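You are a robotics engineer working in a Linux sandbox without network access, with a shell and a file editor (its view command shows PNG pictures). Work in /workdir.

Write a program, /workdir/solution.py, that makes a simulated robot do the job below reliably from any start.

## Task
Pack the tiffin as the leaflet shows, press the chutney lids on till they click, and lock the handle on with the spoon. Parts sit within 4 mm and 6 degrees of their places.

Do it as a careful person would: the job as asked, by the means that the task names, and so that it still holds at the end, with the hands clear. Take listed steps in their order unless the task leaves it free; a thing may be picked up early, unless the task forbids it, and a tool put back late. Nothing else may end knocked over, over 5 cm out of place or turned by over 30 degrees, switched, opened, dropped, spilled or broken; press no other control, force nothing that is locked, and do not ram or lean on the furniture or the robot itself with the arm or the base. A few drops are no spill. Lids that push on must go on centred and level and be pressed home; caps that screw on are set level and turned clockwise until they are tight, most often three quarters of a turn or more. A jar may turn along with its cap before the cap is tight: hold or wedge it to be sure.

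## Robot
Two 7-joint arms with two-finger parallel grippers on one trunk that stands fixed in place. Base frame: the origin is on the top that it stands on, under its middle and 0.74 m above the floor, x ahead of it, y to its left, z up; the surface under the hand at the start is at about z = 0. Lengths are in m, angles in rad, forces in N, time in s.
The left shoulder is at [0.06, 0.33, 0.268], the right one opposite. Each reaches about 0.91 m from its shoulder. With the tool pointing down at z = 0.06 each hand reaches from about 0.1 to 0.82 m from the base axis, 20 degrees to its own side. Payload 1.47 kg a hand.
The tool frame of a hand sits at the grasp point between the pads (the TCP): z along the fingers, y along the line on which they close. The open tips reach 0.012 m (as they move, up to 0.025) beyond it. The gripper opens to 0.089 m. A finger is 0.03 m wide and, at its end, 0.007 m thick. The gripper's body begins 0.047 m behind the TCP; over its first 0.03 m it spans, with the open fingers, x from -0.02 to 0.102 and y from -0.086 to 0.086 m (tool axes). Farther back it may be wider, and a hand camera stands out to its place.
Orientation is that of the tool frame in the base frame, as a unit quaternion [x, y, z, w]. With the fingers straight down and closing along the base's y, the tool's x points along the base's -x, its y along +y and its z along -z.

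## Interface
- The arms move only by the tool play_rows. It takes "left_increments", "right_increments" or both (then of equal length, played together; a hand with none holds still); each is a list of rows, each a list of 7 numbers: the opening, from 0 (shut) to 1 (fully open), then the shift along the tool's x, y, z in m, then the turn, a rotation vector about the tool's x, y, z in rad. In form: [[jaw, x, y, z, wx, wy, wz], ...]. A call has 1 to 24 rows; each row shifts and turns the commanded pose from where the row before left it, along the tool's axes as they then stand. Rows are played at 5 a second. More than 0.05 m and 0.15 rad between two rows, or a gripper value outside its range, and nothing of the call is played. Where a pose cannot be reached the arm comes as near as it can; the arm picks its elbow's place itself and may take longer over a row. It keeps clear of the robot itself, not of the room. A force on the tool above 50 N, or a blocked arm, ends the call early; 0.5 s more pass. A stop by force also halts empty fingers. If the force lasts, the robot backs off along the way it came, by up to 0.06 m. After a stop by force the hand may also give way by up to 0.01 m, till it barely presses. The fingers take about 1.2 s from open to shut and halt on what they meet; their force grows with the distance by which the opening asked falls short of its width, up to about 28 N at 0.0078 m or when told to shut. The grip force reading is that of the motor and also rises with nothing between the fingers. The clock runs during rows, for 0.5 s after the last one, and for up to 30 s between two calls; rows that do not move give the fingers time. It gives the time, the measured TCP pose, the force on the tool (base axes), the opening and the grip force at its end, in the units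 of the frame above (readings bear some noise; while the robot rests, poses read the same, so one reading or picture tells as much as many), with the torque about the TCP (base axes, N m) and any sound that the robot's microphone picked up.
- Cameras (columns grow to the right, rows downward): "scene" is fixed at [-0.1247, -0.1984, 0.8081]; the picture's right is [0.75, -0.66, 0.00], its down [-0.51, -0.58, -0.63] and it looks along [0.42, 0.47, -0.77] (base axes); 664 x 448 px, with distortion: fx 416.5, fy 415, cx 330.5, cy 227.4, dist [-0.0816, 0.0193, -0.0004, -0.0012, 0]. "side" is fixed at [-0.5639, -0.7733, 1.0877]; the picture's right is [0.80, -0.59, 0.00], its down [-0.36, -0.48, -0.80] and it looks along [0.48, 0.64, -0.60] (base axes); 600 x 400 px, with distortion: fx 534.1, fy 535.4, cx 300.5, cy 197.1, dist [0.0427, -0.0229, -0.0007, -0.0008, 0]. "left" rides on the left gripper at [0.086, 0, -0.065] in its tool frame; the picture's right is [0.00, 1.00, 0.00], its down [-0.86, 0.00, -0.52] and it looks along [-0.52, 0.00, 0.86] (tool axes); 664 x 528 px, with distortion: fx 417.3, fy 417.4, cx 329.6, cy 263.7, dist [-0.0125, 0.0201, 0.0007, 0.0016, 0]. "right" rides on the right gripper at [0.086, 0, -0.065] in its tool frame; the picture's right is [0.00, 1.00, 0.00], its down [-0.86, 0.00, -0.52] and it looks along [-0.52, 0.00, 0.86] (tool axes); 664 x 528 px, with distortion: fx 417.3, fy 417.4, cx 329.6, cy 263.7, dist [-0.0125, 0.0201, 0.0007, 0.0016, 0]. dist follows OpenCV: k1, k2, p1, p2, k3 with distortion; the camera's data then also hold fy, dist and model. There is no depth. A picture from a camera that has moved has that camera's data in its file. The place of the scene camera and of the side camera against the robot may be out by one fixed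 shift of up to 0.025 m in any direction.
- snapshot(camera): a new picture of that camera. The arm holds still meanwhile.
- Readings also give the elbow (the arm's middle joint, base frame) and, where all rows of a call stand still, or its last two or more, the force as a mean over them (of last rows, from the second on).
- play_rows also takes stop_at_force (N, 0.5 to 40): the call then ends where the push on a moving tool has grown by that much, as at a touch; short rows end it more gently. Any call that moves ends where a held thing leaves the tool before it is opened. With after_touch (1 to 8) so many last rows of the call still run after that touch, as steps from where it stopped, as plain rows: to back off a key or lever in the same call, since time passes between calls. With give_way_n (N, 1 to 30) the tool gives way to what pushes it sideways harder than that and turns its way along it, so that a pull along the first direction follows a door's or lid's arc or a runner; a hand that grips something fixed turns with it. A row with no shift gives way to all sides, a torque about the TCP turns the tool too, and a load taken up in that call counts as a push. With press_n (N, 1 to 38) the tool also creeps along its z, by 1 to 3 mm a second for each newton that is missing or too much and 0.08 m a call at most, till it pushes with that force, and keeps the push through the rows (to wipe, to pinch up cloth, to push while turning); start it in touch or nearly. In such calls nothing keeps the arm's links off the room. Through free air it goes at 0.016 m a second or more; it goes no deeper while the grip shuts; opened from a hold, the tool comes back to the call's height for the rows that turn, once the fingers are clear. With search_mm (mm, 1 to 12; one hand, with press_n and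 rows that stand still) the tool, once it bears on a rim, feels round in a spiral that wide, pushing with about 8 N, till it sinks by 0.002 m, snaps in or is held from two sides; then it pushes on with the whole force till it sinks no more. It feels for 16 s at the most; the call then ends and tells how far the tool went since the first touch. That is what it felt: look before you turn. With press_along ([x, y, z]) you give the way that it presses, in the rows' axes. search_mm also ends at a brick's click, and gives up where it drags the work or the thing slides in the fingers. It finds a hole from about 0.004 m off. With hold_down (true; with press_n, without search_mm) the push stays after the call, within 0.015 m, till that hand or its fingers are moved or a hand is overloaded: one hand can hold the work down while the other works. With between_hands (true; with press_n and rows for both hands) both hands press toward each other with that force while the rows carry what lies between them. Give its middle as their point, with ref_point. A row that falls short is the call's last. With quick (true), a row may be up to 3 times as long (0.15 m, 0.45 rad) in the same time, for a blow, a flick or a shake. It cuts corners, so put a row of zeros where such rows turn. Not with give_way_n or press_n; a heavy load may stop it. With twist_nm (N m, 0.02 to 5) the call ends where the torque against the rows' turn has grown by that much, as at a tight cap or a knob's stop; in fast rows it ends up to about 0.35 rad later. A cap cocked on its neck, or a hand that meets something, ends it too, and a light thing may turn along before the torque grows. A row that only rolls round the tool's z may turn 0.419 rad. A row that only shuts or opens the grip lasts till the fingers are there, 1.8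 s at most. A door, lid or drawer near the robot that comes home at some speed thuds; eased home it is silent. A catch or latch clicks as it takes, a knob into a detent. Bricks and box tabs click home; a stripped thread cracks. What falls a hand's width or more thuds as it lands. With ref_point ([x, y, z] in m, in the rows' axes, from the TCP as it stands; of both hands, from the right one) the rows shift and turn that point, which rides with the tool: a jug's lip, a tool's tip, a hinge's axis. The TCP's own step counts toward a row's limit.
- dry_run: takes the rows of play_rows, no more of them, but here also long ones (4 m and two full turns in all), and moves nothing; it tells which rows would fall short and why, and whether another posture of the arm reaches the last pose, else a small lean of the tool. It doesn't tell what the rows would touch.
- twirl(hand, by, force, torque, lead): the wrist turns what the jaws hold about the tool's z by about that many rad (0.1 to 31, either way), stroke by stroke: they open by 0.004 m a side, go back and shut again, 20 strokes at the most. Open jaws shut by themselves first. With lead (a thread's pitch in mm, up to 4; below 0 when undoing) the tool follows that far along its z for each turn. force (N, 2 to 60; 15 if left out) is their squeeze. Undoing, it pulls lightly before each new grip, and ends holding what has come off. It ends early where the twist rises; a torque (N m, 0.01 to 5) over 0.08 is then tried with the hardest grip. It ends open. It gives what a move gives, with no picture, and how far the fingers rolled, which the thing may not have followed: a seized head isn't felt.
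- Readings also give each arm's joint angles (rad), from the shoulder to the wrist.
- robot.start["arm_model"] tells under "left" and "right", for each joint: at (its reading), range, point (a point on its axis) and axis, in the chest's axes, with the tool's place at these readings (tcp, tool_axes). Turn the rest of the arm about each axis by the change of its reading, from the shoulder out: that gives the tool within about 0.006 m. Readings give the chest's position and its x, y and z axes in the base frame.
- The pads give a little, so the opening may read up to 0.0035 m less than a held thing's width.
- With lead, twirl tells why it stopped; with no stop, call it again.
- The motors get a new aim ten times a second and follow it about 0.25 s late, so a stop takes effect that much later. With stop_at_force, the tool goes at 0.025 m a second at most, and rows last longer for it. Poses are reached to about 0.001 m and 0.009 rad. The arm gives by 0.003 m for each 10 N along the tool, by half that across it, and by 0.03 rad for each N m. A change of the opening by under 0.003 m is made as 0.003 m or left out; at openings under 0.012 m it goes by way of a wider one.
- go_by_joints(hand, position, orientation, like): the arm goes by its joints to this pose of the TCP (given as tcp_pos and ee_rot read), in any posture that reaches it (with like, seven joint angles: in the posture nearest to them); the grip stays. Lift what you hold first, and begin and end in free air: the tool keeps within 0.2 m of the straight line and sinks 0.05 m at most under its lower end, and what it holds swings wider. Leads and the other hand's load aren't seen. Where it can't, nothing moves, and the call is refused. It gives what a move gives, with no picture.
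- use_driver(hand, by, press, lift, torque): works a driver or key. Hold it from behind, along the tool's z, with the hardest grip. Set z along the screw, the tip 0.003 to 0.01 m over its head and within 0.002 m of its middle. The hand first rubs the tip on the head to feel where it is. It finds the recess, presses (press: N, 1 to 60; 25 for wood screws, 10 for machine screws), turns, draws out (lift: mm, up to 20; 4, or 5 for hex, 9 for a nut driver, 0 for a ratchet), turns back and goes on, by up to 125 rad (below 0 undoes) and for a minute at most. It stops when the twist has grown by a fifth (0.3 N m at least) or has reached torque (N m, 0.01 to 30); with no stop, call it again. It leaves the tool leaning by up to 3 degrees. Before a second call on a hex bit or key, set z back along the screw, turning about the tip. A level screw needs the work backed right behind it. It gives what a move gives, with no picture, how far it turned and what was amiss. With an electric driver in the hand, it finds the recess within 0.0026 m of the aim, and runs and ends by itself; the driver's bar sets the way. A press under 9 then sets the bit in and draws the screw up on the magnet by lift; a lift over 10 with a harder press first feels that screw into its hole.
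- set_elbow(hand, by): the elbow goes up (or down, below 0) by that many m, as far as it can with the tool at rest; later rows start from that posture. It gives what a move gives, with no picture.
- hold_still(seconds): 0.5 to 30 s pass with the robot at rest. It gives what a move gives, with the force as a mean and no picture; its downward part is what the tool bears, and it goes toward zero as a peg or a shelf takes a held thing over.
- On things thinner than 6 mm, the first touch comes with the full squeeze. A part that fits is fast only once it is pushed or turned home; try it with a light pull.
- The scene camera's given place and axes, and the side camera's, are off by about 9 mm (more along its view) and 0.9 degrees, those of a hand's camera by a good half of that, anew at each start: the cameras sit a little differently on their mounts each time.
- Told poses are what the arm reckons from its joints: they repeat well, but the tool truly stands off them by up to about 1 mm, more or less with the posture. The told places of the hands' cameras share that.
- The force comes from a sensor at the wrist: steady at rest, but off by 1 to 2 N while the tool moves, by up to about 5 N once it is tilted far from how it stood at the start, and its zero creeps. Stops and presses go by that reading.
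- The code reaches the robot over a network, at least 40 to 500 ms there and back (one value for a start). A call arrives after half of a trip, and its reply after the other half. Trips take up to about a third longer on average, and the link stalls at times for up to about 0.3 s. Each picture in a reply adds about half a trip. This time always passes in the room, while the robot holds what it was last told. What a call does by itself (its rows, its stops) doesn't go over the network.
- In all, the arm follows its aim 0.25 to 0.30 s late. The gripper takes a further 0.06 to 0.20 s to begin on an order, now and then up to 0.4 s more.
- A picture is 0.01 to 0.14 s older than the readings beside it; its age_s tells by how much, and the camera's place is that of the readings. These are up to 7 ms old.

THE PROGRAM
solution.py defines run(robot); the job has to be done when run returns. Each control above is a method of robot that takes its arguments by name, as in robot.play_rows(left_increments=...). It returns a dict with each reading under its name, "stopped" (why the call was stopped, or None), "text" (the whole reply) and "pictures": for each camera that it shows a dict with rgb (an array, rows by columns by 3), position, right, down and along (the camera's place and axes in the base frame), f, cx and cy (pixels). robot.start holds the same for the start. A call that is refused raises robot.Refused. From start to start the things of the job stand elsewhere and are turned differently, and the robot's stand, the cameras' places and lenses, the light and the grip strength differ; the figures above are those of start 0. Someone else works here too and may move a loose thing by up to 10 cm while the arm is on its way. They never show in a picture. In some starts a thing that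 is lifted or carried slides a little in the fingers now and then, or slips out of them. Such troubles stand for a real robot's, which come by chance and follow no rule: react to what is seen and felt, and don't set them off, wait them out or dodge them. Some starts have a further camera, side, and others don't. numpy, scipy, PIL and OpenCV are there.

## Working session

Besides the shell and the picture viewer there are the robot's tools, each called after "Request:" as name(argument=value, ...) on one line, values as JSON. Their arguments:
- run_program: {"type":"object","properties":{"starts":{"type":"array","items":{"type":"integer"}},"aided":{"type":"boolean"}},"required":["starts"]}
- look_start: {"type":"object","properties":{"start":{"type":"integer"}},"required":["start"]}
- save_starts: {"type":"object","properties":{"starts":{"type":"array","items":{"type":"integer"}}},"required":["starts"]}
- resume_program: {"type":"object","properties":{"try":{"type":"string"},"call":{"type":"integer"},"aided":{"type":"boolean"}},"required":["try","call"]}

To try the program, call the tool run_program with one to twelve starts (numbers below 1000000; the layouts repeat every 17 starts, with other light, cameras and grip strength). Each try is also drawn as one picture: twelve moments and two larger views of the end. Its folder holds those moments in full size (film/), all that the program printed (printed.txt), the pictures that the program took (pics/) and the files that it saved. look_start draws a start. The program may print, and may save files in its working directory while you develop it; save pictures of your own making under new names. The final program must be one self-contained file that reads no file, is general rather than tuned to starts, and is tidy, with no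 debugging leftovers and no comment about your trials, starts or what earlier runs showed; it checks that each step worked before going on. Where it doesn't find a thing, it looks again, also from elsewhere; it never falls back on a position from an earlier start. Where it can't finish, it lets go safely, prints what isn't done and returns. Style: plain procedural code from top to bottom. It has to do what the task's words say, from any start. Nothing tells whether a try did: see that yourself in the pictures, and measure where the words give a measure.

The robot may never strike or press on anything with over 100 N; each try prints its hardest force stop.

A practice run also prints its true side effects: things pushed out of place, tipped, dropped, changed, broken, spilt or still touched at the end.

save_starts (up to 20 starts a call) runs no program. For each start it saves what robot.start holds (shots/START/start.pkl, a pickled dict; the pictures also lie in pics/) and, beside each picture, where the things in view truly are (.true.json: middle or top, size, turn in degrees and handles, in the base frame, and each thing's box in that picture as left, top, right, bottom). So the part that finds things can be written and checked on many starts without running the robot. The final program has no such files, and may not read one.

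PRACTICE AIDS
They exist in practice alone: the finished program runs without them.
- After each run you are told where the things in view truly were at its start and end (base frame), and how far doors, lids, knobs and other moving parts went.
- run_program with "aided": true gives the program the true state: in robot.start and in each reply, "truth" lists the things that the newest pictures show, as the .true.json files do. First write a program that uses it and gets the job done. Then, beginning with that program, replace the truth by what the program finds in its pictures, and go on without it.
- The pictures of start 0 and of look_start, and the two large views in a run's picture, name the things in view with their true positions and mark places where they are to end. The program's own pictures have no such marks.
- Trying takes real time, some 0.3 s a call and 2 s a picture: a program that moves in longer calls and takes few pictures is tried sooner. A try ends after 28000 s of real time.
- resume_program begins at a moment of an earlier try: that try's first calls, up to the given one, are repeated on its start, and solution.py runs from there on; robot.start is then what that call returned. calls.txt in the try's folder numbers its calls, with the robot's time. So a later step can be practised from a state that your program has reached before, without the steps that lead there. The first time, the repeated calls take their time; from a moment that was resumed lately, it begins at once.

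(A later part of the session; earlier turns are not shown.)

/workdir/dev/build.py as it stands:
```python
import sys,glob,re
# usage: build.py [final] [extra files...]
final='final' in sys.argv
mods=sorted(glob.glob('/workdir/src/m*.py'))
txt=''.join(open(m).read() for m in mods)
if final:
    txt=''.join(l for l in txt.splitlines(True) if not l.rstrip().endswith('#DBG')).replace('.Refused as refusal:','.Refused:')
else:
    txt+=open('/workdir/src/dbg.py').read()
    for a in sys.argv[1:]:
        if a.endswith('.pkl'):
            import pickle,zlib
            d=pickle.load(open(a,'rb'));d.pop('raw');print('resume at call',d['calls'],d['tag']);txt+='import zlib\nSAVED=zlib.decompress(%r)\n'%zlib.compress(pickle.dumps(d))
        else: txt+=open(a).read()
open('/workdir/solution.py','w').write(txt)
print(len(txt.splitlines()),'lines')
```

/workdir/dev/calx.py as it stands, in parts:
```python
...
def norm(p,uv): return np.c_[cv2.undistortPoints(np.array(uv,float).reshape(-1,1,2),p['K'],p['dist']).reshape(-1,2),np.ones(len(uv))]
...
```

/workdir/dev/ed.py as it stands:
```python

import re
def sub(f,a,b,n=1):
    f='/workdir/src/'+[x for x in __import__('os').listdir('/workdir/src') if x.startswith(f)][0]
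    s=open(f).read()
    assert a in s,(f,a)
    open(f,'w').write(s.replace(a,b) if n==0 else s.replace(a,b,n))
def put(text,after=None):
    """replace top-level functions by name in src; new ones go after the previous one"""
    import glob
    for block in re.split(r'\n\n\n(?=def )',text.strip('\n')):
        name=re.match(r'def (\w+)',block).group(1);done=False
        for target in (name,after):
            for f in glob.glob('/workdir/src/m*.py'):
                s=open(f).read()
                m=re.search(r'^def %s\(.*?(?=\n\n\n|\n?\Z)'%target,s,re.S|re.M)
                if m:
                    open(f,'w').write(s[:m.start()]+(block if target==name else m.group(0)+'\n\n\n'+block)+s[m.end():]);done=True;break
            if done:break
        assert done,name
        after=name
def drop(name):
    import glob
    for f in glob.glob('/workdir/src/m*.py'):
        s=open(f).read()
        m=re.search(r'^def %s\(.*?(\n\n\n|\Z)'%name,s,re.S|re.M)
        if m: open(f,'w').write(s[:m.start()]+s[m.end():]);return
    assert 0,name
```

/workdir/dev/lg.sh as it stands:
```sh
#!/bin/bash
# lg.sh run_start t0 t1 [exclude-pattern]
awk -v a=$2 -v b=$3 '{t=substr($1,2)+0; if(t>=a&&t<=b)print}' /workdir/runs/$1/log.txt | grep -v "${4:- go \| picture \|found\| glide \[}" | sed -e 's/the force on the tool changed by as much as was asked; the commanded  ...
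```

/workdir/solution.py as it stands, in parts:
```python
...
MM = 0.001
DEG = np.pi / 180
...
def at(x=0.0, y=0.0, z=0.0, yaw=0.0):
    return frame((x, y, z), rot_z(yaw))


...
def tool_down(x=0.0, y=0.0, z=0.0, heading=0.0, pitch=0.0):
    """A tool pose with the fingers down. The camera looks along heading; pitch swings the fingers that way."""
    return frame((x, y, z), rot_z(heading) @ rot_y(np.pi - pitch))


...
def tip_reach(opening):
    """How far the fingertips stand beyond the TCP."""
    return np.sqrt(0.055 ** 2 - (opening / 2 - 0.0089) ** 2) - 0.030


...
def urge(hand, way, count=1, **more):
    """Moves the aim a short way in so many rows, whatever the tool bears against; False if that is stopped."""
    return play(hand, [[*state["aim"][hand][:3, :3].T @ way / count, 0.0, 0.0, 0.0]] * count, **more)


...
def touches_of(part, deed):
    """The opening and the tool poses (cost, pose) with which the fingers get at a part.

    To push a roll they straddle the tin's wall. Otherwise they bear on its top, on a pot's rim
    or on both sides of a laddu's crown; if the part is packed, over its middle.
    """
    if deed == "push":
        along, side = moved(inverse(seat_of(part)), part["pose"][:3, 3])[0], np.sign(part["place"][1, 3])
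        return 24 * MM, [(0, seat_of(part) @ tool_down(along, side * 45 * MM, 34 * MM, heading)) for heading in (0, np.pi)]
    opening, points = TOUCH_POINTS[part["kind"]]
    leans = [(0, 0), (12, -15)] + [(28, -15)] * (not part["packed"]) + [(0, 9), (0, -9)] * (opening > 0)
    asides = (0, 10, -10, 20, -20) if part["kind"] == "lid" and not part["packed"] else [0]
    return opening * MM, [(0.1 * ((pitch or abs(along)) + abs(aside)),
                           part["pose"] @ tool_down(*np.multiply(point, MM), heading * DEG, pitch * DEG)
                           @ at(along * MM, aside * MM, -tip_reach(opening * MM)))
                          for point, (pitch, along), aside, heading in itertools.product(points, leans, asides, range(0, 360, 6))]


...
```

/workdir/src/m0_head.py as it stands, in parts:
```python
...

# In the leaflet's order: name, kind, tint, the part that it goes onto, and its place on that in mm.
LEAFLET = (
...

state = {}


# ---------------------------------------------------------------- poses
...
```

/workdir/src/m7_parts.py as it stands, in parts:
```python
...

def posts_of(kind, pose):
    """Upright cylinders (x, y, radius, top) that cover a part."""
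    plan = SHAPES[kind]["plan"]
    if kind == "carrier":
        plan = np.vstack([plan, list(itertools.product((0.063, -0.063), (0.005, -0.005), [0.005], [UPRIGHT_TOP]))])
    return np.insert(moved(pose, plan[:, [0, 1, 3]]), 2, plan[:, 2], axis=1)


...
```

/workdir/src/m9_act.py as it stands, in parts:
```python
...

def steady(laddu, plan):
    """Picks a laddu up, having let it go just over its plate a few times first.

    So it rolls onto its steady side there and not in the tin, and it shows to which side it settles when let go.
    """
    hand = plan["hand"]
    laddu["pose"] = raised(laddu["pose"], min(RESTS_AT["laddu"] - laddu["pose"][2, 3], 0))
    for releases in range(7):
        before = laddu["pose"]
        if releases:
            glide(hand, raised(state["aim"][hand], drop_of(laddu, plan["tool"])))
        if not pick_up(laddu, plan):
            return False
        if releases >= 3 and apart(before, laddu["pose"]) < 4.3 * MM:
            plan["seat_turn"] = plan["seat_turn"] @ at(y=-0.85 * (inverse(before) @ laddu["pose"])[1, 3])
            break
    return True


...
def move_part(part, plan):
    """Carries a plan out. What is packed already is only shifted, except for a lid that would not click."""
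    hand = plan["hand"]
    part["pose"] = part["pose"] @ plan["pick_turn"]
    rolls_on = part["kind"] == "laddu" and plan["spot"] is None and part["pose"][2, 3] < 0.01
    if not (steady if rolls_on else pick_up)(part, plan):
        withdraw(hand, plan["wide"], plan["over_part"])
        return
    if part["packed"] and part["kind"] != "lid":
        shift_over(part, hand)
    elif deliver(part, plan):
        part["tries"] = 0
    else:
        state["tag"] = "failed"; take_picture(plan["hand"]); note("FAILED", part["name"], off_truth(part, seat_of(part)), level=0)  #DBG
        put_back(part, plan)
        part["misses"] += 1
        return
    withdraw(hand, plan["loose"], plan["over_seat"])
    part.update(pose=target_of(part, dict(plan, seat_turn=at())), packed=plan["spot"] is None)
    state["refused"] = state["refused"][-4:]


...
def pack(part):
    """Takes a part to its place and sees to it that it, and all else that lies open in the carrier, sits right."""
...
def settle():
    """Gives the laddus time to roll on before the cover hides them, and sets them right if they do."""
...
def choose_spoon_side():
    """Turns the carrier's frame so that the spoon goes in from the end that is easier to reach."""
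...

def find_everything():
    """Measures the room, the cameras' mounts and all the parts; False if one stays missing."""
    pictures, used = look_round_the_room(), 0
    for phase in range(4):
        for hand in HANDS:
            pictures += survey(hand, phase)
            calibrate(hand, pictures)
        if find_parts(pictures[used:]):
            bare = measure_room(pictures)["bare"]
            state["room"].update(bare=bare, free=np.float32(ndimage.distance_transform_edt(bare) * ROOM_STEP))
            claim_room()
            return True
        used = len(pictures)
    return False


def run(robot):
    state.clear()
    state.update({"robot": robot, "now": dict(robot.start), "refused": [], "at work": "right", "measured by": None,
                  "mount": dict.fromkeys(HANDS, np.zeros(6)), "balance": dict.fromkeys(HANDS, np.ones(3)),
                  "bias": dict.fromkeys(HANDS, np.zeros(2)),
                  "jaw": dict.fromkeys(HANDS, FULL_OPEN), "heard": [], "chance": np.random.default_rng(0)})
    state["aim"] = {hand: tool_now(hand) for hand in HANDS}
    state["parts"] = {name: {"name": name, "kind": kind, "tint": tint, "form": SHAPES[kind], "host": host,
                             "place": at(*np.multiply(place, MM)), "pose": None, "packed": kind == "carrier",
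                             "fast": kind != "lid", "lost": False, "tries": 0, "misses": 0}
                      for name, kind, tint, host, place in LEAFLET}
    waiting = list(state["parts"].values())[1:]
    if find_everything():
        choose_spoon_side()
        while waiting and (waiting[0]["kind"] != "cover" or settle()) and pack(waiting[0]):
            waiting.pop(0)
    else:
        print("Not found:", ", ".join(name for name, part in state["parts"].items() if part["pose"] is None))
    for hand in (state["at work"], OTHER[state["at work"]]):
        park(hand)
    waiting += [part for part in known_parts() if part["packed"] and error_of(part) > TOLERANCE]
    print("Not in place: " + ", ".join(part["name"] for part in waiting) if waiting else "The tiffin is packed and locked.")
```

```bash
cd /workdir; python3 - <<'E'
import re,os
s=open('src/m7_parts.py').read()
a=s.index("# In the leaflet's order");b=s.index('\n\ndef posts_of(')
const=s[a:b];open('src/m7_parts.py','w').write(s[:a]+s[b+2:])
h=open('src/m0_head.py').read()
open('src/m0_head.py','w').write(h.replace('state = {}\n','\n'+const+'\nstate = {}\n'))
s=open('src/m1_arm.py').read();open('src/m1_arm.py','w').write(s.rstrip('\n')+'\n')
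E
cat > dev/lint.py <<'E'
import ast,re,builtins
s=open('/workdir/solution.py').read();t=ast.parse(s)
top=[n.name for n in t.body if isinstance(n,ast.FunctionDef)]+[x.id for n in t.body if isinstance(n,ast.Assign) for x in n.targets if isinstance(x,ast.Name)]
loads=[n.id for n in ast.walk(t) if isinstance(n,ast.Name) and isinstance(n.ctx,ast.Load)]
print('unused',[n for n in top if n not in loads],'dups',[n for n in set(top) if top.count(n)>1])
glob=set(top)|set(dir(builtins))|{'itertools','cv2','np','inverse','ndimage','least_squares','Rotation'}
for f in t.body:
    if isinstance(f,ast.FunctionDef):
        st={n.id for n in ast.walk(f) if isinstance(n,ast.Name) and isinstance(n.ctx,ast.Store)}|{n.arg for n in ast.walk(f) if isinstance(n,ast.arg)}|{n.name for n in ast.walk(f) if isinstance(n,ast.FunctionDef) and n is not f}
        ld={n.id for n in ast.walk(f) if isinstance(n,ast.Name) and isinstance(n.ctx,ast.Load)}
        if st-ld-{'_'} or ld-st-glob or st&set(top):print(f.name,'unused',st-ld-{'_'},'undefined',ld-st-glob,'shadows',st&set(top))
for i,l in enumerate(s.splitlines(),1):
    if len(l)>125:print(i,len(l),l)
print('blank runs',len(re.findall(r'\n\n\n\n',s)))
E
python3 dev/build.py final; python3 dev/lint.py
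```

```text
2075 lines
unused ['run'] dups []
stretch_is_clear unused set() undefined set() shadows {'steady'}
find_route unused set() undefined set() shadows {'steady'}
box_round unused set() undefined set() shadows {'reach'}
nearest_edges unused set() undefined set() shadows {'reach'}
fit unused set() undefined set() shadows {'reach'}
fit_askew unused set() undefined set() shadows {'play'}
overlaps unused set() undefined set() shadows {'reach'}
fit_held unused set() undefined set() shadows {'play'}
fit_gripped unused set() undefined set() shadows {'play'}
800 126     return steps[1:-1][best[1]] + 0.25 * np.clip(between, -1, 1), (merit[best] > 0) * here[best] ** 2 / (here[best] ** 2 + 40)
932 127     """The score and the pose, near a level one, of a part that may have landed on something, lean on it or lie on its side."""
1229 130 PLAY_IN_GRIP = {"tin": (2, 1, 1, 1, 2, 1), "laddu": (2, 1, 1, 0, 0, 0), "roll": (2, 1, 1, 0, 2, 1), "pot": (2, 1, 0.7, 0.3, 1, 0),
1344 131                 best = dict(style, cost=cost + place[0] + pick[0], hand=hand, tool=tool, laden=laden, spot=None if final else seat,
1364 130                           for point, (pitch, along), aside, heading in itertools.product(points, leans, asides, range(0, 360, 6))]
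1576 127     """Looks for a part that is not where it was: round its last place, then all over the table and round the best sighting."""
1902 129         if not urge(hand, (*rest, 0), 3 + int(np.linalg.norm(rest) / (2 * MM)), stop_at_force=4 if part["kind"] in FOOD else 14):
blank runs 0
```

```bash
cd /workdir; sed -i -E 's/\bplay\(/play_steps(/g; s/([^_a-z])reach\(/\1go_empty(/g; s/def steady\(/def pick_up_steadied(/; s/\(steady if rolls_on/(pick_up_steadied if rolls_on/' src/m*.py; python3 - <<'E'
exec(open('dev/ed.py').read())
put('''
def pack_all(waiting):
    """Packs the waiting parts in their order and strikes each off the list, until one cannot be packed."""
    if not find_everything():
        print("Not found:", ", ".join(name for name, part in state["parts"].items() if part["pose"] is None))
        return
    choose_spoon_side()
    while waiting and (waiting[0]["kind"] != "cover" or settle()) and pack(waiting[0]):
        waiting.pop(0)
''',after='find_everything')
sub('m9','''    if find_everything():
        choose_spoon_side()
        while waiting and (waiting[0]["kind"] != "cover" or settle()) and pack(waiting[0]):
            waiting.pop(0)
    else:
        print("Not found:", ", ".join(name for name, part in state["parts"].items() if part["pose"] is None))
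''','''    pack_all(waiting)
''')
E
python3 dev/build.py final; sed -i 's/>125/>120/' dev/lint.py; python3 dev/lint.py
```

```text
2080 lines
unused ['run'] dups []
126 125              (3, (0, 0, 0), 0.09), (3, (-0.03, 0.07, 0), 0.075), (3, (-0.0775, 0, 0.08), 0.08), (3, (-0.0775, 0, 0.2), 0.06),
131 122                        + [(*SHOULDER[hand][:2], z, 0.055 if z else 0.066) for hand in HANDS for z in np.arange(5) * 0.05])
392 122         if not play_steps(hand, [untwist(inverse(a) @ b).tolist() for a, b in zip(poses, poses[1:])], stop_at_force=stop):
418 122     """Takes the arm through free air to a posture. load names a held part; laden are balls that cover it and the hand."""
463 122     picture["seen"] = masked(picture, [moved(picture["tool"], hull) for hull in finger_hulls(picture["opening"])])["seen"]
530 121     seen = np.vstack([sample(picture["raw"], project(picture, grid))[sample(picture["seen"], project(picture, grid)) > 0]
581 123                           cv2.BFMatcher().knnMatch(first[3], second[3], k=2) if best.distance < 0.75 * next_best.distance])
601 124     """Works out how a hand's camera really sits on its mount, and the level shift between its told place and the tool's."""
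672 121                      details=mirrored(oblong(61.5, 64.5, -4, 4, 179), ((1, 1), (-1, 1))), bodies=UPRIGHTS, period=np.pi),
684 123                    details=[ring(22, 6.5, 14, 72), [(-88.5, 4.5, 2.5), (-94, 2, 2.5), (-94, -2, 2.5), (-88.5, -4.5, 2.5)]],
696 121 TINTS = {"steel": (0.345, 0.335, 0.045, 0.03), "yellow": (0.47, 0.363, 0.04, 0.022), "orange": (0.55, 0.33, 0.045, 0.03),
800 126     return steps[1:-1][best[1]] + 0.25 * np.clip(between, -1, 1), (merit[best] > 0) * here[best] ** 2 / (here[best] ** 2 + 40)
804 124     """A part's shape made of the very edges that a picture shows along its own; a later picture then tells how it moved."""
810 125         found.append(np.c_[edges[:, :3] + (start + steps)[:, None] * across, edges[:, 3:]][(plain > 0.5) & (abs(steps) < 2)])
862 122     grid = level_grid(np.add(box, np.array([-1, 1, -1, 1]) * size * step), floor + form["level"], step).astype(np.float32)
871 125         weight = sample(picture["seen"], pixels) * ((eye[2] - grid[0, 0, 2]) / np.linalg.norm(grid[near] - eye, axis=2)) ** 4
923 121     """The pose, but that of a pot or lid with its y axis level, and turned over if its hollow shows at the wrong end."""
932 127     """The score and the pose, near a level one, of a part that may have landed on something, lean on it or lie on its side."""
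934 122     tilts, step, play = ((0,), 360, 0) if kind == "laddu" else ((12, 40, 90), 30, 9) if kind in CUPS else ((6, 18), 60, 4)
1066 125                         for share, z in [(1, 4 * MM)] + [(0.5, 4 * MM)] * int(radius > 0.03) + [(1, top)] * int(top > 0.04)])
1159 125     return [state["parts"][name] for name in names[names.index(top_vessel()["name"]) + 1:] if state["parts"][name]["packed"]]
1225 124 TOUCH_POINTS = {"roll": (0, [(0, 0, 22)]), "laddu": (22, [(0, 0, 24)]), "pot": (27, [(0, 0, 28)]), "lid": (0, [(0, 0, 10)]),
1228 121 # How far (mm, degrees) a held part may lie off its planned pose, and how far it may slide, about the middle of the pads.
1229 130 PLAY_IN_GRIP = {"tin": (2, 1, 1, 1, 2, 1), "laddu": (2, 1, 1, 0, 0, 0), "roll": (2, 1, 1, 0, 2, 1), "pot": (2, 1, 0.7, 0.3, 1, 0),
1232 122 HOPS = [MM * radius * np.array([np.cos(angle), np.sin(angle)]) for radius, count in ((0, 1), (0.8, 5), (1.5, 9), (2.2, 9))
1342 125             pick = best_approach(hand, stance, picks, hand_balls(style["wide"]), (), min(99, best["cost"]) - cost - place[0])
1344 131                 best = dict(style, cost=cost + place[0] + pick[0], hand=hand, tool=tool, laden=laden, spot=None if final else seat,
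1357 123         return 24 * MM, [(0, seat_of(part) @ tool_down(along, side * 45 * MM, 34 * MM, heading)) for heading in (0, np.pi)]
1364 130                           for point, (pitch, along), aside, heading in itertools.product(points, leans, asides, range(0, 360, 6))]
1368 124     """The hand, the tool pose and the posture over it with which a part is best pressed, pushed, or dragged a level way."""
1392 125     return plan_touch(part, "drag", offset_of(part)) if plan["cost"] == np.inf and part["kind"] in ("pot", "laddu") else plan
1466 122         if plan["cost"] == np.inf and not twin["packed"] and (twin["kind"], twin["tint"]) == (part["kind"], part["tint"]):
1512 125                                      for more, pitch in ((0, 0), (0.05, 0), (0.05, 0.25), (0.05, -0.3)) for heading in near])
1540 121         if track(carrier, pictures, 1.5 * MM, 0.7 * MM) and (top is carrier or track(top, pictures, 1.5 * MM, 0.7 * MM)):
1564 123     levels = np.arange(seat, UPRIGHT_TOP, 9 * MM) if steel else np.arange(top["pose"][2, 3] + 6 * MM, seat + 0.028, 8 * MM)
1570 125     sightings = [sighting for place in places for sighting in detect(part["kind"], part["tint"], views, *place, fallen=True)]
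1576 127     """Looks for a part that is not where it was: round its last place, then all over the table and round the best sighting."""
1634 124             and within_reach(hand, [pose @ plan["tool"] for pose in way_in(part, plan["tool"], seat, plan["spot"] is None)])
1714 121     return dict(form, bodies=[form["bodies"][0] * (1, opening_now(hand) / 0.028, 1)]) if part["kind"] == "roll" else form
1751 124     if abs(opening_now(hand) - plan["width"]) > 3.3 * MM or part["tint"] != "steel" and max(still_score, slid_score) < 0.33:
1773 122     """Lifts a gripped part, carries it along the plan's route and seats it; False if it is lost or stopped on the way."""
1795 121         if not (travel(hand, plan["over_part"], part["name"], plan["laden"]) and glide(hand, raised(low, 0.04), stop=4)):
1842 125     """Takes a gripped part the last few millimetres to its seat. A laddu tends to roll, so every other time it is lifted."""
1902 129         if not urge(hand, (*rest, 0), 3 + int(np.linalg.norm(rest) / (2 * MM)), stop_at_force=4 if part["kind"] in FOOD else 14):
2080 124     print("Not in place: " + ", ".join(part["name"] for part in waiting) if waiting else "The tiffin is packed and locked.")
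blank runs 0
```

```bash
cd /workdir; python3 - <<'E'
exec(open('dev/ed.py').read())
sub('m5','''    return steps[1:-1][best[1]] + 0.25 * np.clip(between, -1, 1), (merit[best] > 0) * here[best] ** 2 / (here[best] ** 2 + 40)''',
'''    plain = (merit[best] > 0) * here[best] ** 2 / (here[best] ** 2 + 40)
    return steps[1:-1][best[1]] + 0.25 * np.clip(between, -1, 1), plain''')
sub('m5','of a part that may have landed on something, lean on it or lie on its side.','of a part that may rest or lean on something, or lie on its side.')
sub('m8','''"roll": (2, 1, 1, 0, 2, 1), "pot": (2, 1, 0.7, 0.3, 1, 0),
                "lid"''','''"roll": (2, 1, 1, 0, 2, 1),
                "pot": (2, 1, 0.7, 0.3, 1, 0), "lid"''')
sub('m8','''laden=laden, spot=None if final else seat,
                            pick_turn=pick[1], over_part=pick[2], seat_turn=place[1], over_seat=place[2])''','''laden=laden,
                            pick_turn=pick[1], over_part=pick[2], seat_turn=place[1], over_seat=place[2],
                            spot=None if final else seat)''')
sub('m8','''    return opening * MM, [(0.1 * ((pitch or abs(along)) + abs(aside)),
                           part["pose"] @ tool_down(*np.multiply(point, MM), heading * DEG, pitch * DEG)
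                           @ at(along * MM, aside * MM, -tip_reach(opening * MM)))
                          for point, (pitch, along), aside, heading in itertools.product(points, leans, asides, range(0, 360, 6))]''',
'''    touches = []
    for point, (pitch, along), aside, heading in itertools.product(points, leans, asides, range(0, 360, 6)):
        tips = part["pose"] @ tool_down(*np.multiply(point, MM), heading * DEG, pitch * DEG) @ at(along * MM, aside * MM)
        touches.append((0.1 * ((pitch or abs(along)) + abs(aside)), tips @ at(z=-tip_reach(opening * MM))))
    return opening * MM, touches''')
sub('m9','round its last place, then all over the table and round the best sighting.','round its last place, then all over, then round the best sighting.')
sub('m9','''        if not urge(hand, (*rest, 0), 3 + int(np.linalg.norm(rest) / (2 * MM)), stop_at_force''','''        rows = 3 + int(np.linalg.norm(rest) / (2 * MM))
        if not urge(hand, (*rest, 0), rows, stop_at_force''')
E
sed -i 's/>120/>125/' dev/lint.py; python3 dev/build.py final; python3 dev/lint.py; rm -rf src_bak8; cp -r src src_bak8; python3 dev/build.py; python3 -c "import ast;ast.parse(open('solution.py').read())"; pgrep -fa "dev/t_"
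```

```text
2084 lines
unused ['run'] dups []
blank runs 0
2189 lines
```

Request:
run_program(starts=[77,78,79,80])

```text
start 77: the program ran to its end; ended at 2225 s after 1178 calls; force stops 0; side effects: none; picture: runs/063_start77/film.png
truly, at the start (base frame, m): tiffin carrier middle [0.224, 0.083, 0.09], turned -176.0 degrees; two-part tiffin tin middle [0.222, 0.272, 0.025], turned -180.0 degrees; two-part tiffin tin middle [0.169, 0.456, 0.025], turned -175.0 degrees; four-part tiffin tin middle [0.454, 0.375, 0.025], turned -106.0 degrees; shallow tiffin cover middle [0.464, 0.204, 0.009], turned -90.0 degrees; carrying handle middle [0.428, 0.062, 0.025], turned 14.0 degrees; locking spoon middle [0.497, -0.137, 0.019], turned -96.0 degrees; cheela roll middle [0.278, -0.059, 0.015], turned 0.0 degrees; cheela roll middle [0.28, -0.119, 0.015], turned 5.0 degrees; laddu middle [0.251, -0.179, 0.019], turned 92.0 degrees; laddu middle [0.253, -0.241, 0.019], turned 162.0 degrees; laddu middle [0.313, -0.177, 0.019], turned -128.0 degrees; laddu middle [0.315, -0.239, 0.019], turned -58.0 degrees; mint chutney pot middle [0.398, -0.102, 0.014], turned 84.0 degrees; tomato chutney pot middle [0.425, -0.241, 0.014], turned 131.0 degrees; chutney pot lid middle [0.561, -0.245, 0.005], turned -52.0 degrees
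truly, at the end (base frame, m): tiffin carrier middle [0.224, 0.084, 0.09], turned -175.0 degrees; two-part tiffin tin middle [0.224, 0.085, 0.029], turned -175.0 degrees; two-part tiffin tin middle [0.223, 0.085, 0.073], turned 5.0 degrees; four-part tiffin tin middle [0.224, 0.084, 0.117], turned 6.0 degrees; shallow tiffin cover middle [0.224, 0.084, 0.145], turned 6.0 degrees; carrying handle middle [0.223, 0.084, 0.178], turned -175.0 degrees; locking spoon middle [0.24, 0.087, 0.161], turned 5.0 degrees; cheela roll middle [0.222, 0.104, 0.021], turned -176.0 degrees; cheela roll middle [0.225, 0.065, 0.021], turned -175.0 degrees; laddu middle [0.247, 0.064, 0.112], turned 173.0 degrees; laddu middle [0.2, 0.104, 0.112], turned 70.0 degrees; laddu middle [0.245, 0.109, 0.112], turned 58.0 degrees; laddu middle [0.202, 0.059, 0.112], turned -74.0 degrees; mint chutney pot middle [0.225, 0.055, 0.068], turned -75.0 degrees; tomato chutney pot middle [0.222, 0.113, 0.068], turned -14.0 degrees; chutney pot lid middle [0.222, 0.113, 0.08], turned -130.0 degrees
The tiffin is packed and locked.
{'left the tool': 1, 'lowered': 20, ' plan ': 31}

start 78: the program ran to its end; ended at 2622 s after 1380 calls; force stops 0; side effects: none; picture: runs/063_start78/film.png
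truly, at the start (base frame, m): tiffin carrier middle [0.239, 0.354, 0.09], turned -9.0 degrees; two-part tiffin tin middle [0.108, 0.521, 0.025], turned -92.0 degrees; two-part tiffin tin middle [0.121, 0.729, 0.025], turned 76.0 degrees; four-part tiffin tin middle [0.417, 0.699, 0.025], turned -58.0 degrees; shallow tiffin cover middle [0.402, 0.445, 0.009], turned -83.0 degrees; carrying handle middle [0.409, 0.304, 0.025], turned -3.0 degrees; locking spoon middle [0.45, 0.135, 0.019], turned -88.0 degrees; cheela roll middle [0.238, 0.209, 0.015], turned -1.0 degrees; cheela roll middle [0.239, 0.149, 0.015], turned 4.0 degrees; laddu middle [0.208, 0.09, 0.019], turned 91.0 degrees; laddu middle [0.209, 0.028, 0.019], turned 161.0 degrees; laddu middle [0.27, 0.091, 0.019], turned -129.0 degrees; laddu middle [0.271, 0.029, 0.019], turned -59.0 degrees; mint chutney pot middle [0.381, 0.157, 0.014], turned 164.0 degrees; tomato chutney pot middle [0.116, 0.022, 0.014], turned -2.0 degrees; chutney pot lid middle [0.375, 0.057, 0.005], turned -158.0 degrees
truly, at the end (base frame, m): tiffin carrier middle [0.239, 0.348, 0.09], turned -9.0 degrees; two-part tiffin tin middle [0.239, 0.348, 0.029], turned -9.0 degrees; two-part tiffin tin middle [0.239, 0.348, 0.073], turned 171.0 degrees; four-part tiffin tin middle [0.239, 0.347, 0.117], turned 171.0 degrees; shallow tiffin cover middle [0.239, 0.348, 0.145], turned 170.0 degrees; carrying handle middle [0.238, 0.348, 0.178], turned 171.0 degrees; locking spoon middle [0.254, 0.345, 0.161], turned -10.0 degrees; cheela roll middle [0.242, 0.367, 0.021], turned -9.0 degrees; cheela roll middle [0.235, 0.328, 0.021], turned -9.0 degrees; laddu middle [0.22, 0.372, 0.112], turned 163.0 degrees; laddu middle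 [0.258, 0.322, 0.112], turned -105.0 degrees; laddu middle [0.213, 0.33, 0.112], turned -56.0 degrees; laddu middle [0.264, 0.365, 0.112], turned 103.0 degrees; mint chutney pot middle [0.233, 0.321, 0.068], turned 66.0 degrees; tomato chutney pot middle [0.241, 0.375, 0.068], turned 48.0 degrees; chutney pot lid middle [0.233, 0.321, 0.08], turned 139.0 degrees
The tiffin is packed and locked.
{'refused': 2, 'FAILED': 3, 'search': 20, 'left the tool': 3, 'thud': 1, 'lowered': 18, ' plan ': 30}

start 79: the program ran to its end; ended at 2183 s after 1100 calls; force stops 0; side effects: none; picture: runs/063_start79/film.png
truly, at the start (base frame, m): tiffin carrier middle [0.291, 0.068, 0.09], turned -93.0 degrees; two-part tiffin tin middle [0.221, 0.261, 0.025], turned -78.0 degrees; two-part tiffin tin middle [0.214, 0.446, 0.025], turned 105.0 degrees; four-part tiffin tin middle [0.455, 0.369, 0.025], turned -82.0 degrees; shallow tiffin cover middle [0.443, 0.172, 0.009], turned -94.0 degrees; carrying handle middle [0.46, -0.014, 0.025], turned 5.0 degrees; locking spoon middle [0.462, -0.219, 0.019], turned -112.0 degrees; cheela roll middle [0.29, -0.091, 0.015], turned 0.0 degrees; cheela roll middle [0.292, -0.151, 0.015], turned 5.0 degrees; laddu middle [0.263, -0.211, 0.019], turned 92.0 degrees; laddu middle [0.265, -0.273, 0.019], turned 162.0 degrees; laddu middle [0.325, -0.209, 0.019], turned -128.0 degrees; laddu middle [0.327, -0.271, 0.019], turned -58.0 degrees; mint chutney pot middle [0.254, -0.351, 0.014], turned -76.0 degrees; tomato chutney pot middle [0.625, -0.219, 0.014], turned -40.0 degrees; chutney pot lid middle [0.094, -0.163, 0.005], turned -58.0 degrees
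truly, at the end (base frame, m): tiffin carrier middle [0.203, 0.105, 0.09], turned -92.0 degrees; two-part tiffin tin middle [0.203, 0.105, 0.029], turned -92.0 degrees; two-part tiffin tin middle [0.203, 0.104, 0.073], turned 89.0 degrees; four-part tiffin tin middle [0.203, 0.105, 0.117], turned 88.0 degrees; shallow tiffin cover middle [0.202, 0.105, 0.145], turned 88.0 degrees; carrying handle middle [0.204, 0.104, 0.178], turned 88.0 degrees; locking spoon middle [0.203, 0.089, 0.161], turned -91.0 degrees; cheela roll middle [0.224, 0.104, 0.021], turned 89.0 degrees; cheela roll middle [0.184, 0.105, 0.021], turned -92.0 degrees; laddu middle [0.182, 0.084, 0.112], turned 61.0 degrees; laddu middle [0.226, 0.125, 0.112], turned -7.0 degrees; laddu middle [0.182, 0.127, 0.112], turned -124.0 degrees; laddu middle [0.225, 0.083, 0.112], turned 93.0 degrees; mint chutney pot middle [0.175, 0.106, 0.068], turned 73.0 degrees; tomato chutney pot middle [0.232, 0.103, 0.068], turned -86.0 degrees; chutney pot lid middle [0.175, 0.106, 0.08], turned -92.0 degrees
The tiffin is packed and locked.
{'search': 5, 'lowered': 18, ' plan ': 28}

start 80: the program ran to its end; ended at 2209 s after 1056 calls; force stops 0; side effects: none; picture: runs/063_start80/film.png
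truly, at the start (base frame, m): tiffin carrier middle [0.304, 0.165, 0.09], turned -91.0 degrees; two-part tiffin tin middle [0.207, 0.36, 0.025], turned 78.0 degrees; two-part tiffin tin middle [0.287, 0.542, 0.025], turned -75.0 degrees; four-part tiffin tin middle [0.492, 0.499, 0.025], turned 89.0 degrees; shallow tiffin cover middle [0.433, 0.331, 0.009], turned -85.0 degrees; carrying handle middle [0.464, 0.109, 0.025], turned 0.0 degrees; locking spoon middle [0.509, -0.081, 0.019], turned -90.0 degrees; cheela roll middle [0.323, -0.007, 0.015], turned -8.0 degrees; cheela roll middle [0.316, -0.066, 0.015], turned -3.0 degrees; laddu middle [0.279, -0.122, 0.019], turned 84.0 degrees; laddu middle [0.272, -0.183, 0.019], turned 154.0 degrees; laddu middle [0.341, -0.128, 0.019], turned -136.0 degrees; laddu middle [0.334, -0.19, 0.019], turned -66.0 degrees; mint chutney pot middle [0.323, 0.299, 0.014], turned -83.0 degrees; tomato chutney pot middle [0.455, -0.023, 0.014], turned 4.0 degrees; chutney pot lid middle [0.585, -0.149, 0.005], turned -102.0 degrees
truly, at the end (base frame, m): tiffin carrier middle [0.303, 0.166, 0.09], turned -90.0 degrees; two-part tiffin tin middle [0.304, 0.166, 0.029], turned 90.0 degrees; two-part tiffin tin middle [0.303, 0.167, 0.073], turned -90.0 degrees; four-part tiffin tin middle [0.304, 0.166, 0.117], turned -90.0 degrees; shallow tiffin cover middle [0.303, 0.166, 0.145], turned 91.0 degrees; carrying handle middle [0.303, 0.166, 0.178], turned -90.0 degrees; locking spoon middle [0.304, 0.149, 0.161], turned -90.0 degrees; cheela roll middle [0.324, 0.165, 0.021], turned 90.0 degrees; cheela roll middle [0.285, 0.166, 0.021], turned 90.0 degrees; laddu middle [0.327, 0.188, 0.112], turned -39.0 degrees;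 laddu middle [0.281, 0.144, 0.112], turned 92.0 degrees; laddu middle [0.326, 0.144, 0.112], turned -68.0 degrees; laddu middle [0.282, 0.187, 0.112], turned -74.0 degrees; mint chutney pot middle [0.274, 0.165, 0.068], turned -24.0 degrees; tomato chutney pot middle [0.33, 0.167, 0.068], turned 18.0 degrees; chutney pot lid middle [0.33, 0.167, 0.08], turned -96.0 degrees
The tiffin is packed and locked.
{'search': 5, 'lowered': 15, ' plan ': 26}
```

```bash
cd /workdir; ls runs/063_start77 | grep -v "^p[0-9]"; ls dev | tr '\n' ' ' | cut -c1-600; for s in 77 78 79 80; do echo == $s; grep -a "left the tool\|FAILED\|SLID\|! search\|no way\|heard" runs/063_start$s/log.txt | sed -e 's/  */ /g' | cut -c1-150 | head -20; done
cat > dev/judge.py <<'E'
import sys,numpy as np
# per line: name cx cy yaw | kind x y [yaw] ; ...   (mm)
PL={'t':[(0,0)],'r':[(0,19),(0,-19)],'p':[(0,28.5),(0,-28.5)],'l':[(a,b) for a in(22,-22) for b in(22,-22)],'s':[(15.7,0),(-15.7,0)]}
for line in sys.stdin:
    h,r=line.split('|');n,x,y,w=h.split();w=float(w);c,s=np.cos(np.radians(w)),np.sin(np.radians(w));o=[]
    for it in r.split(';'):
        k,*v=it.split();v=list(map(float,v));d=np.array([v[0]-float(x),v[1]-float(y)]);d=np.array([c*d[0]+s*d[1],-s*d[0]+c*d[1]])
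        o.append((min(np.linalg.norm(d-p) for p in PL[k]),k))
    print(n,'worst %.1f %s'%max(o),' '.join(f'{k}{e:.1f}' for e,k in o))
E
python3 dev/judge.py <<'E'
77 224 84 -175|s 240 87;r 222 104;r 225 65;l 247 64;l 200 104;l 245 109;l 202 59;p 225 55;p 222 113
78 239 348 -9|s 254 345;r 242 367;r 235 328;l 220 372;l 258 322;l 213 330;l 264 365;p 233 321;p 241 375
79 203 105 -92|s 203 89;r 224 104;r 184 105;l 182 84;l 226 125;l 182 127;l 225 83;p 175 106;p 232 103
80 303 166 -90|s 304 149;r 324 165;r 285 166;l 327 188;l 281 144;l 326 144;l 282 187;p 274 165;p 330 167
E
```

```text
calls.txt
film
film.png
log.txt
pics
printed.txt
solution.py
build.py calx.py ed.py fake.py gridf.py lay.py lg.sh lint.py mkres.sh mont.py off.py prof.py r_pano.py r_survey.py rooms.pkl t_fell.py t_fp.py t_hol.py t_hol2.py t_hold.py t_insp.py t_lad.py t_lad2.py t_lad3.py t_lad4.py t_lay.py t_lean.py t_lean2.py t_map.py t_moved.py t_moved2.py t_noway.py t_pot.py t_ref.py t_right.py t_roll.py t_roll2.py t_seat.py t_slide.py x.py x2.py x_aim.py x_all.py x_all2.py x_base.py x_drop.py x_kin.py x_roll.py x_safe.py x_self.py x_wrap.py 
== 77
[943.2] said play_rows heard: snap
[1113.7] said play_rows heard: snap
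[1703.2] said play_rows stopped in row 3 (left hand): the held thing left the tool; the commanded pose is now the measured one
== 78
[926.0] said play_rows stopped in row 11 (left hand): the held thing left the tool; the commanded pose is now the measured one
[941.9] ! FAILED red lid None
[975.0] ! search red lid 0 0.85 [ 0.5481 0.0149 -0.0002] 0 None
[1023.1] said go_by_joints heard: thud
[1023.1] said go_by_joints stopped (left hand): the held thing left the tool; the commanded pose is now the measured one
[1023.1] ! go left [-0.55 -0.2 0.09 2.52 0. 1.03 -0.08] 0.269 stopped (left hand): the held thing left the tool; the commanded pose is now the measure
[1037.6] ! FAILED red lid None
[1065.3] ! search red lid 0 0.87 [0.3833 0.4681 0.0106] 180 None
[1110.1] refused left [-1.3545 0.4957 1.3302 2.3669 -0. 1.1233 0.8485] it found no way there; nothing moved
[1111.5] refused left [-1.3545 0.4957 1.3302 2.3669 -0. 1.1233 0.8485] it found no way there; nothing moved
[1112.7] ! FAILED red lid None
[1169.4] ! search red lid 0 0.85 [0.3832 0.4693 0.0104] 180 None
[1213.2] ! SLID red lid
[1300.6] ! search red lid 0 0.82 [0.3422 0.2221 0.0092] 180 None
[1513.1] ! SLID red lid
[1567.1] said play_rows heard: snap
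[1675.8] said play_rows heard: snap
[2217.0] ! SLID fourth laddu
== 79
[211.9] ! search carrier 0 0.77 [0.2059 0.1044 0.0003] 0 None
[1011.2] said play_rows heard: snap
[1169.8] said play_rows heard: snap
== 80
[255.0] ! search lower tin 0 0.89 [ 0.2422 0.4015 -0.0004] 0 None
[1008.2] said play_rows heard: snap
[1151.9] said play_rows heard: snap
77 worst 2.3 l s1.7 r1.1 r0.7 l0.8 l0.2 l1.5 l2.3 p1.6 p0.8
78 worst 2.7 p s0.7 r0.2 r1.6 l1.4 l1.1 l0.9 l1.3 p1.9 p2.7
79 worst 2.0 r s0.6 r2.0 r0.7 l1.8 l1.2 l0.8 l1.1 p0.5 p1.1
80 worst 2.2 r s1.6 r2.2 r1.0 l2.0 l0.0 l1.0 l1.4 p1.1 p1.8
```

```bash
cd /workdir; dev/lg.sh 063_start78 905 1570 ' go \|route\|picture\| glide \[\|inspect\|glide stop\|press\|FORCE' | cut -c1-150 | head -70; dev/lg.sh 063_start77 1690 1715 'route\|picture' | cut -c1-150
```

```text
[913.6] track red lid 0.78 moved [-0.2 1.7 0. -0. -0. -0. ] true None pick red lid
[918.4] pick miss [ 0.7 -0.4 0.3]
[921.4] grip 0.038 0.0454 21.6 [0.6 0.3 0.6]
[926.0] said play_rows stopped in row 11 (left hand): the held thing left the tool; the commanded pose is now the measured one
[937.0] hold red lid 0.02 0.11 slid [ 1.1 0. -1.9 -1.2 -110.8 0. ] true None 0.0384
[939.8] hold red lid -0.04 0.12 slid [ 0.2 -0. -2.2 0.1 -33.1 -0. ] true None 0.0384
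[941.9] ! FAILED red lid None
[975.0] ! search red lid 0 0.85 [ 0.5481 0.0149 -0.0002] 0 None
[975.0] ! red lid l seen [0.3 0.4] true None
[975.0] plan red lid 2.0 left [ 0.9926 0.2801 -0.4261 1.7958 0. 0.9139 -2.5597] [-0.1906 -0.9948 -0.2252 2.786 -0. 1.4307 1.1217] False
[998.1] track red lid 0.77 moved [ 0.2 0.5 0. -0. -0. 0. ] true None pick red lid
[1003.1] pick miss [-0.3 -0.3 1. ]
[1006.1] grip 0.038 0.0451 21.0 [0.1 0.5 0.8]
[1023.1] said go_by_joints heard: thud
[1023.1] said go_by_joints stopped (left hand): the held thing left the tool; the commanded pose is now the measured one
[1032.7] hold red lid -0.03 0.08 slid [-0.3 -0. 3.7 -0.8 32.4 -0. ] true None 0.0371
[1035.5] hold red lid -0.03 0.11 slid [ 0.4 0. -2.3 -1.1 -37.7 0. ] true None 0.0371
[1037.6] ! FAILED red lid None
[1065.3] ! search red lid 0 0.87 [0.3833 0.4681 0.0106] 180 None
[1065.3] ! red lid l seen [0.2 0.4] true None
[1065.3] plan red lid 8.1 left [-1.5519 -0.89 1.4499 2.3253 -0. 1.2198 1.7765] [-1.3545 0.4957 1.3302 2.3669 -0. 1.1233 0.8485] True
[1091.2] track red lid 0.75 moved [ 0.4 1.6 -0. 0. 0. -0. ] true None pick red lid
[1096.2] said play_rows stopped in row 13 (left hand): FORCE
[1097.0] pick miss [ 1.3 -1.4 3. ]
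[1100.0] grip 0.038 0.0454 21.1 [0.1 0.1 0.6]
[1110.1] refused left [-1.3545 0.4957 1.3302 2.3669 -0. 1.1233 0.8485] it found no way there; nothing moved
[1111.5] refused left [-1.3545 0.4957 1.3302 2.3669 -0. 1.1233 0.8485] it found no way there; nothing moved
[1112.7] ! FAILED red lid None
[1126.3] REBASE [1.5 1. 1.9]
[1130.1] said play_rows stopped in row 16 (left hand): FORCE
[1169.4] ! search red lid 0 0.85 [0.3832 0.4693 0.0104] 180 None
[1169.4] ! red lid l seen [0.2 0.4] true None
[1169.4] plan red lid 8.2 left [-1.6796 -0.8562 1.5192 2.2228 -0. 1.3325 1.864 ] [-0.0041 0.1321 -0.0501 2.3442 0.4578 1.2293 0.4485] True
[1189.7] track red lid 0.75 moved [-0.2 1.1 0. -0. -0. 0. ] true None pick red lid
[1194.7] said play_rows stopped in row 13 (left hand): FORCE
[1195.5] pick miss [-0.1 0.5 3.4]
[1198.5] grip 0.038 0.0448 16.0 [0.3 0.5 0.4]
[1213.2] hold red lid 0.64 0.94 slid [ 2.8 -0.2 0.4 -0.6 24.1 0.9] true None 0.0448
[1213.2] ! SLID red lid
[1223.7] said play_rows stopped in row 20 (left hand): FORCE
[1223.7] lowered red lid [0. 0.] -0.9 at [0.2 0.3] lead [-0.3 -0.4 -0.4] [0.6 1.1 0.6] [-0.09, 0.07, -0.03]
[1239.7] ! red lid l seen [0.2 0.4] true None
[1239.7] plan red lid 4.0 left [ 0.1188 -0.7234 0.8134 2.8212 -0.5125 0.9357 1.8965] [-0.4678 0.4897 1.1642 2.5809 0. -0.1551 2.3638] True
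[1268.6] track red lid 0.05 moved [ 0. -1.9 0.6 0. 0. -0. ] true None pick red lid
[1300.6] ! search red lid 0 0.82 [0.3422 0.2221 0.0092] 180 None
[1300.6] ! red lid l seen [0.3 0.4] true None
[1300.6] plan red lid 6.1 left [ 1.6811 0.5123 -1.244 1.9604 -0. 1.8048 2.5117] [-0.0041 0.1321 -0.0501 2.3442 0.4578 1.2293 0.4485] True
[1320.4] track red lid 0.84 moved [-0. -1. -0. 0. 0. -0.] true None pick red lid
[1325.2] pick miss [ 0.4 0. -0.9]
[1328.4] grip 0.038 0.0451 21.2 [0.5 0.1 0.2]
[1335.8] REBASE [ 0.6 -0.9 -1.8]
[1345.2] hold red lid 0.94 0.94 slid [ 0. 0.1 -0.6 0.1 3.8 -0.3] true None 0.0451
[1355.4] said play_rows stopped in row 18 (left hand): FORCE
[1355.4] lowered red lid [0. 0.] -0.2 at [-0.1 -0.2] lead [ 0.3 0.6 -0.1] [0.7 0.7 0.9] [-0.04, 0.04, -0.05]
[1371.7] ! red lid l seen [0.3 0.4] true None
[1371.7] plan red lid 4.0 left [ 0.1188 -0.7234 0.8134 2.8212 -0.5125 0.9357 1.8965] [-0.4678 0.4897 1.1642 2.5809 0. -0.1551 2.3638] True
[1400.7] track red lid 0.7 moved [-0. -2. 0.4 0. -0. -0. ] true None pick red lid
[1405.7] pick miss [-0.2 0.2 -0.3]
[1408.7] grip 0.038 0.0448 15.8 [0.6 0.1 0.4]
[1424.9] hold red lid 0.78 0.78 slid [ 0. -0.1 -0.1 -6.2 -1.4 -0.1] true None 0.0448
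[1428.0] hold red lid 0.83 0.84 slid [-0.4 -0.1 0.1 -5.9 -1.4 -0.1] true None 0.0448
[1437.3] said play_rows stopped in row 17 (left hand): FORCE
[1437.3] lowered red lid [0. 0.] 0.4 at [-0.3 0.2] lead [0.2 0.3 0.7] [0.9 0.5 0.9] [0.0, 0.11, -0.13]
[1456.5] ! red lid l seen [0.3 0.4] true None
[1456.5] plan red lid 2.0 left [-0.3917 0.2151 1.2107 1.9943 0. 1.0115 1.8525] [-0.1901 -0.9953 -0.2252 2.7862 0. 1.4309 1.1219] False
[1482.1] track red lid 0.52 moved [ 0.7 -0.2 0. -0. -0. 0. ] true None pick red lid
[1486.9] pick miss [-0.4 -0.3 -0.2]
[1489.9] grip 0.038 0.0448 16.3 [1.2 0.4 0.5]
[1513.1] hold red lid 0.42 0.73 slid [ 0.9 -0. 0.7 -1. -38.5 -0.1] true None 0.0448
[1513.1] ! SLID red lid
[1691.6] go left [ 0.98 -0.52 -0. 2.51 0. 1.16 -2.17] 0.003 None
[1692.6] go left [ 0.99 -0.53 -0. 2.51 -0. 1.16 -2.23] 0.01 None
[1694.7] glide [234.7 64. 197.8] [-0.3 -0.3 0. -4. 0.2 1.2] [-0.4 0.4 0.6] 0.0326
[1695.8] track fourth laddu 0.77 moved [1.1 0. 0. 0. 0. 0. ] true None pick fourth laddu
[1697.4] glide [234.7 64. 176.8] [ 0. -0. -0.3 -4.1 -1.8 1.2] [-0.3 0.5 0.6] 0.0326
[1700.8] glide [234.7 64.1 141.6] [-0.1 0. -0. -4. 0.2 1.2] [-0.3 0.5 0.6] 0.0326
[1700.8] pick miss [ 0.1 0.1 -0.2]
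[1702.2] grip 0.027 0.0281 3.5 [-0.2 0.5 1.7]
[1703.2] said play_rows stopped in row 3 (left hand): the held thing left the tool; the commanded pose is now the measured one
[1703.2] glide stop [-0.4 0.2 0.2] [-0.2 0.4 0.6]
[1704.6] glide [237.7 64.9 144.2] [-0.6 0.1 -0.5 2. -0.1 -2. ] [-0.4 0.2 1. ] 0.0263
[1705.6] glide [237.3 64.8 142.5] [-0. 0.7 -0.2 2. -0.1 -0. ] [-0.2 0.1 2.1] 0.0266
[1711.6] glide [237.3 64.8 235.2] [ 0.2 0.4 1. 2. -0.1 -0. ] [-0.5 0.5 0.4] 0.0326
```

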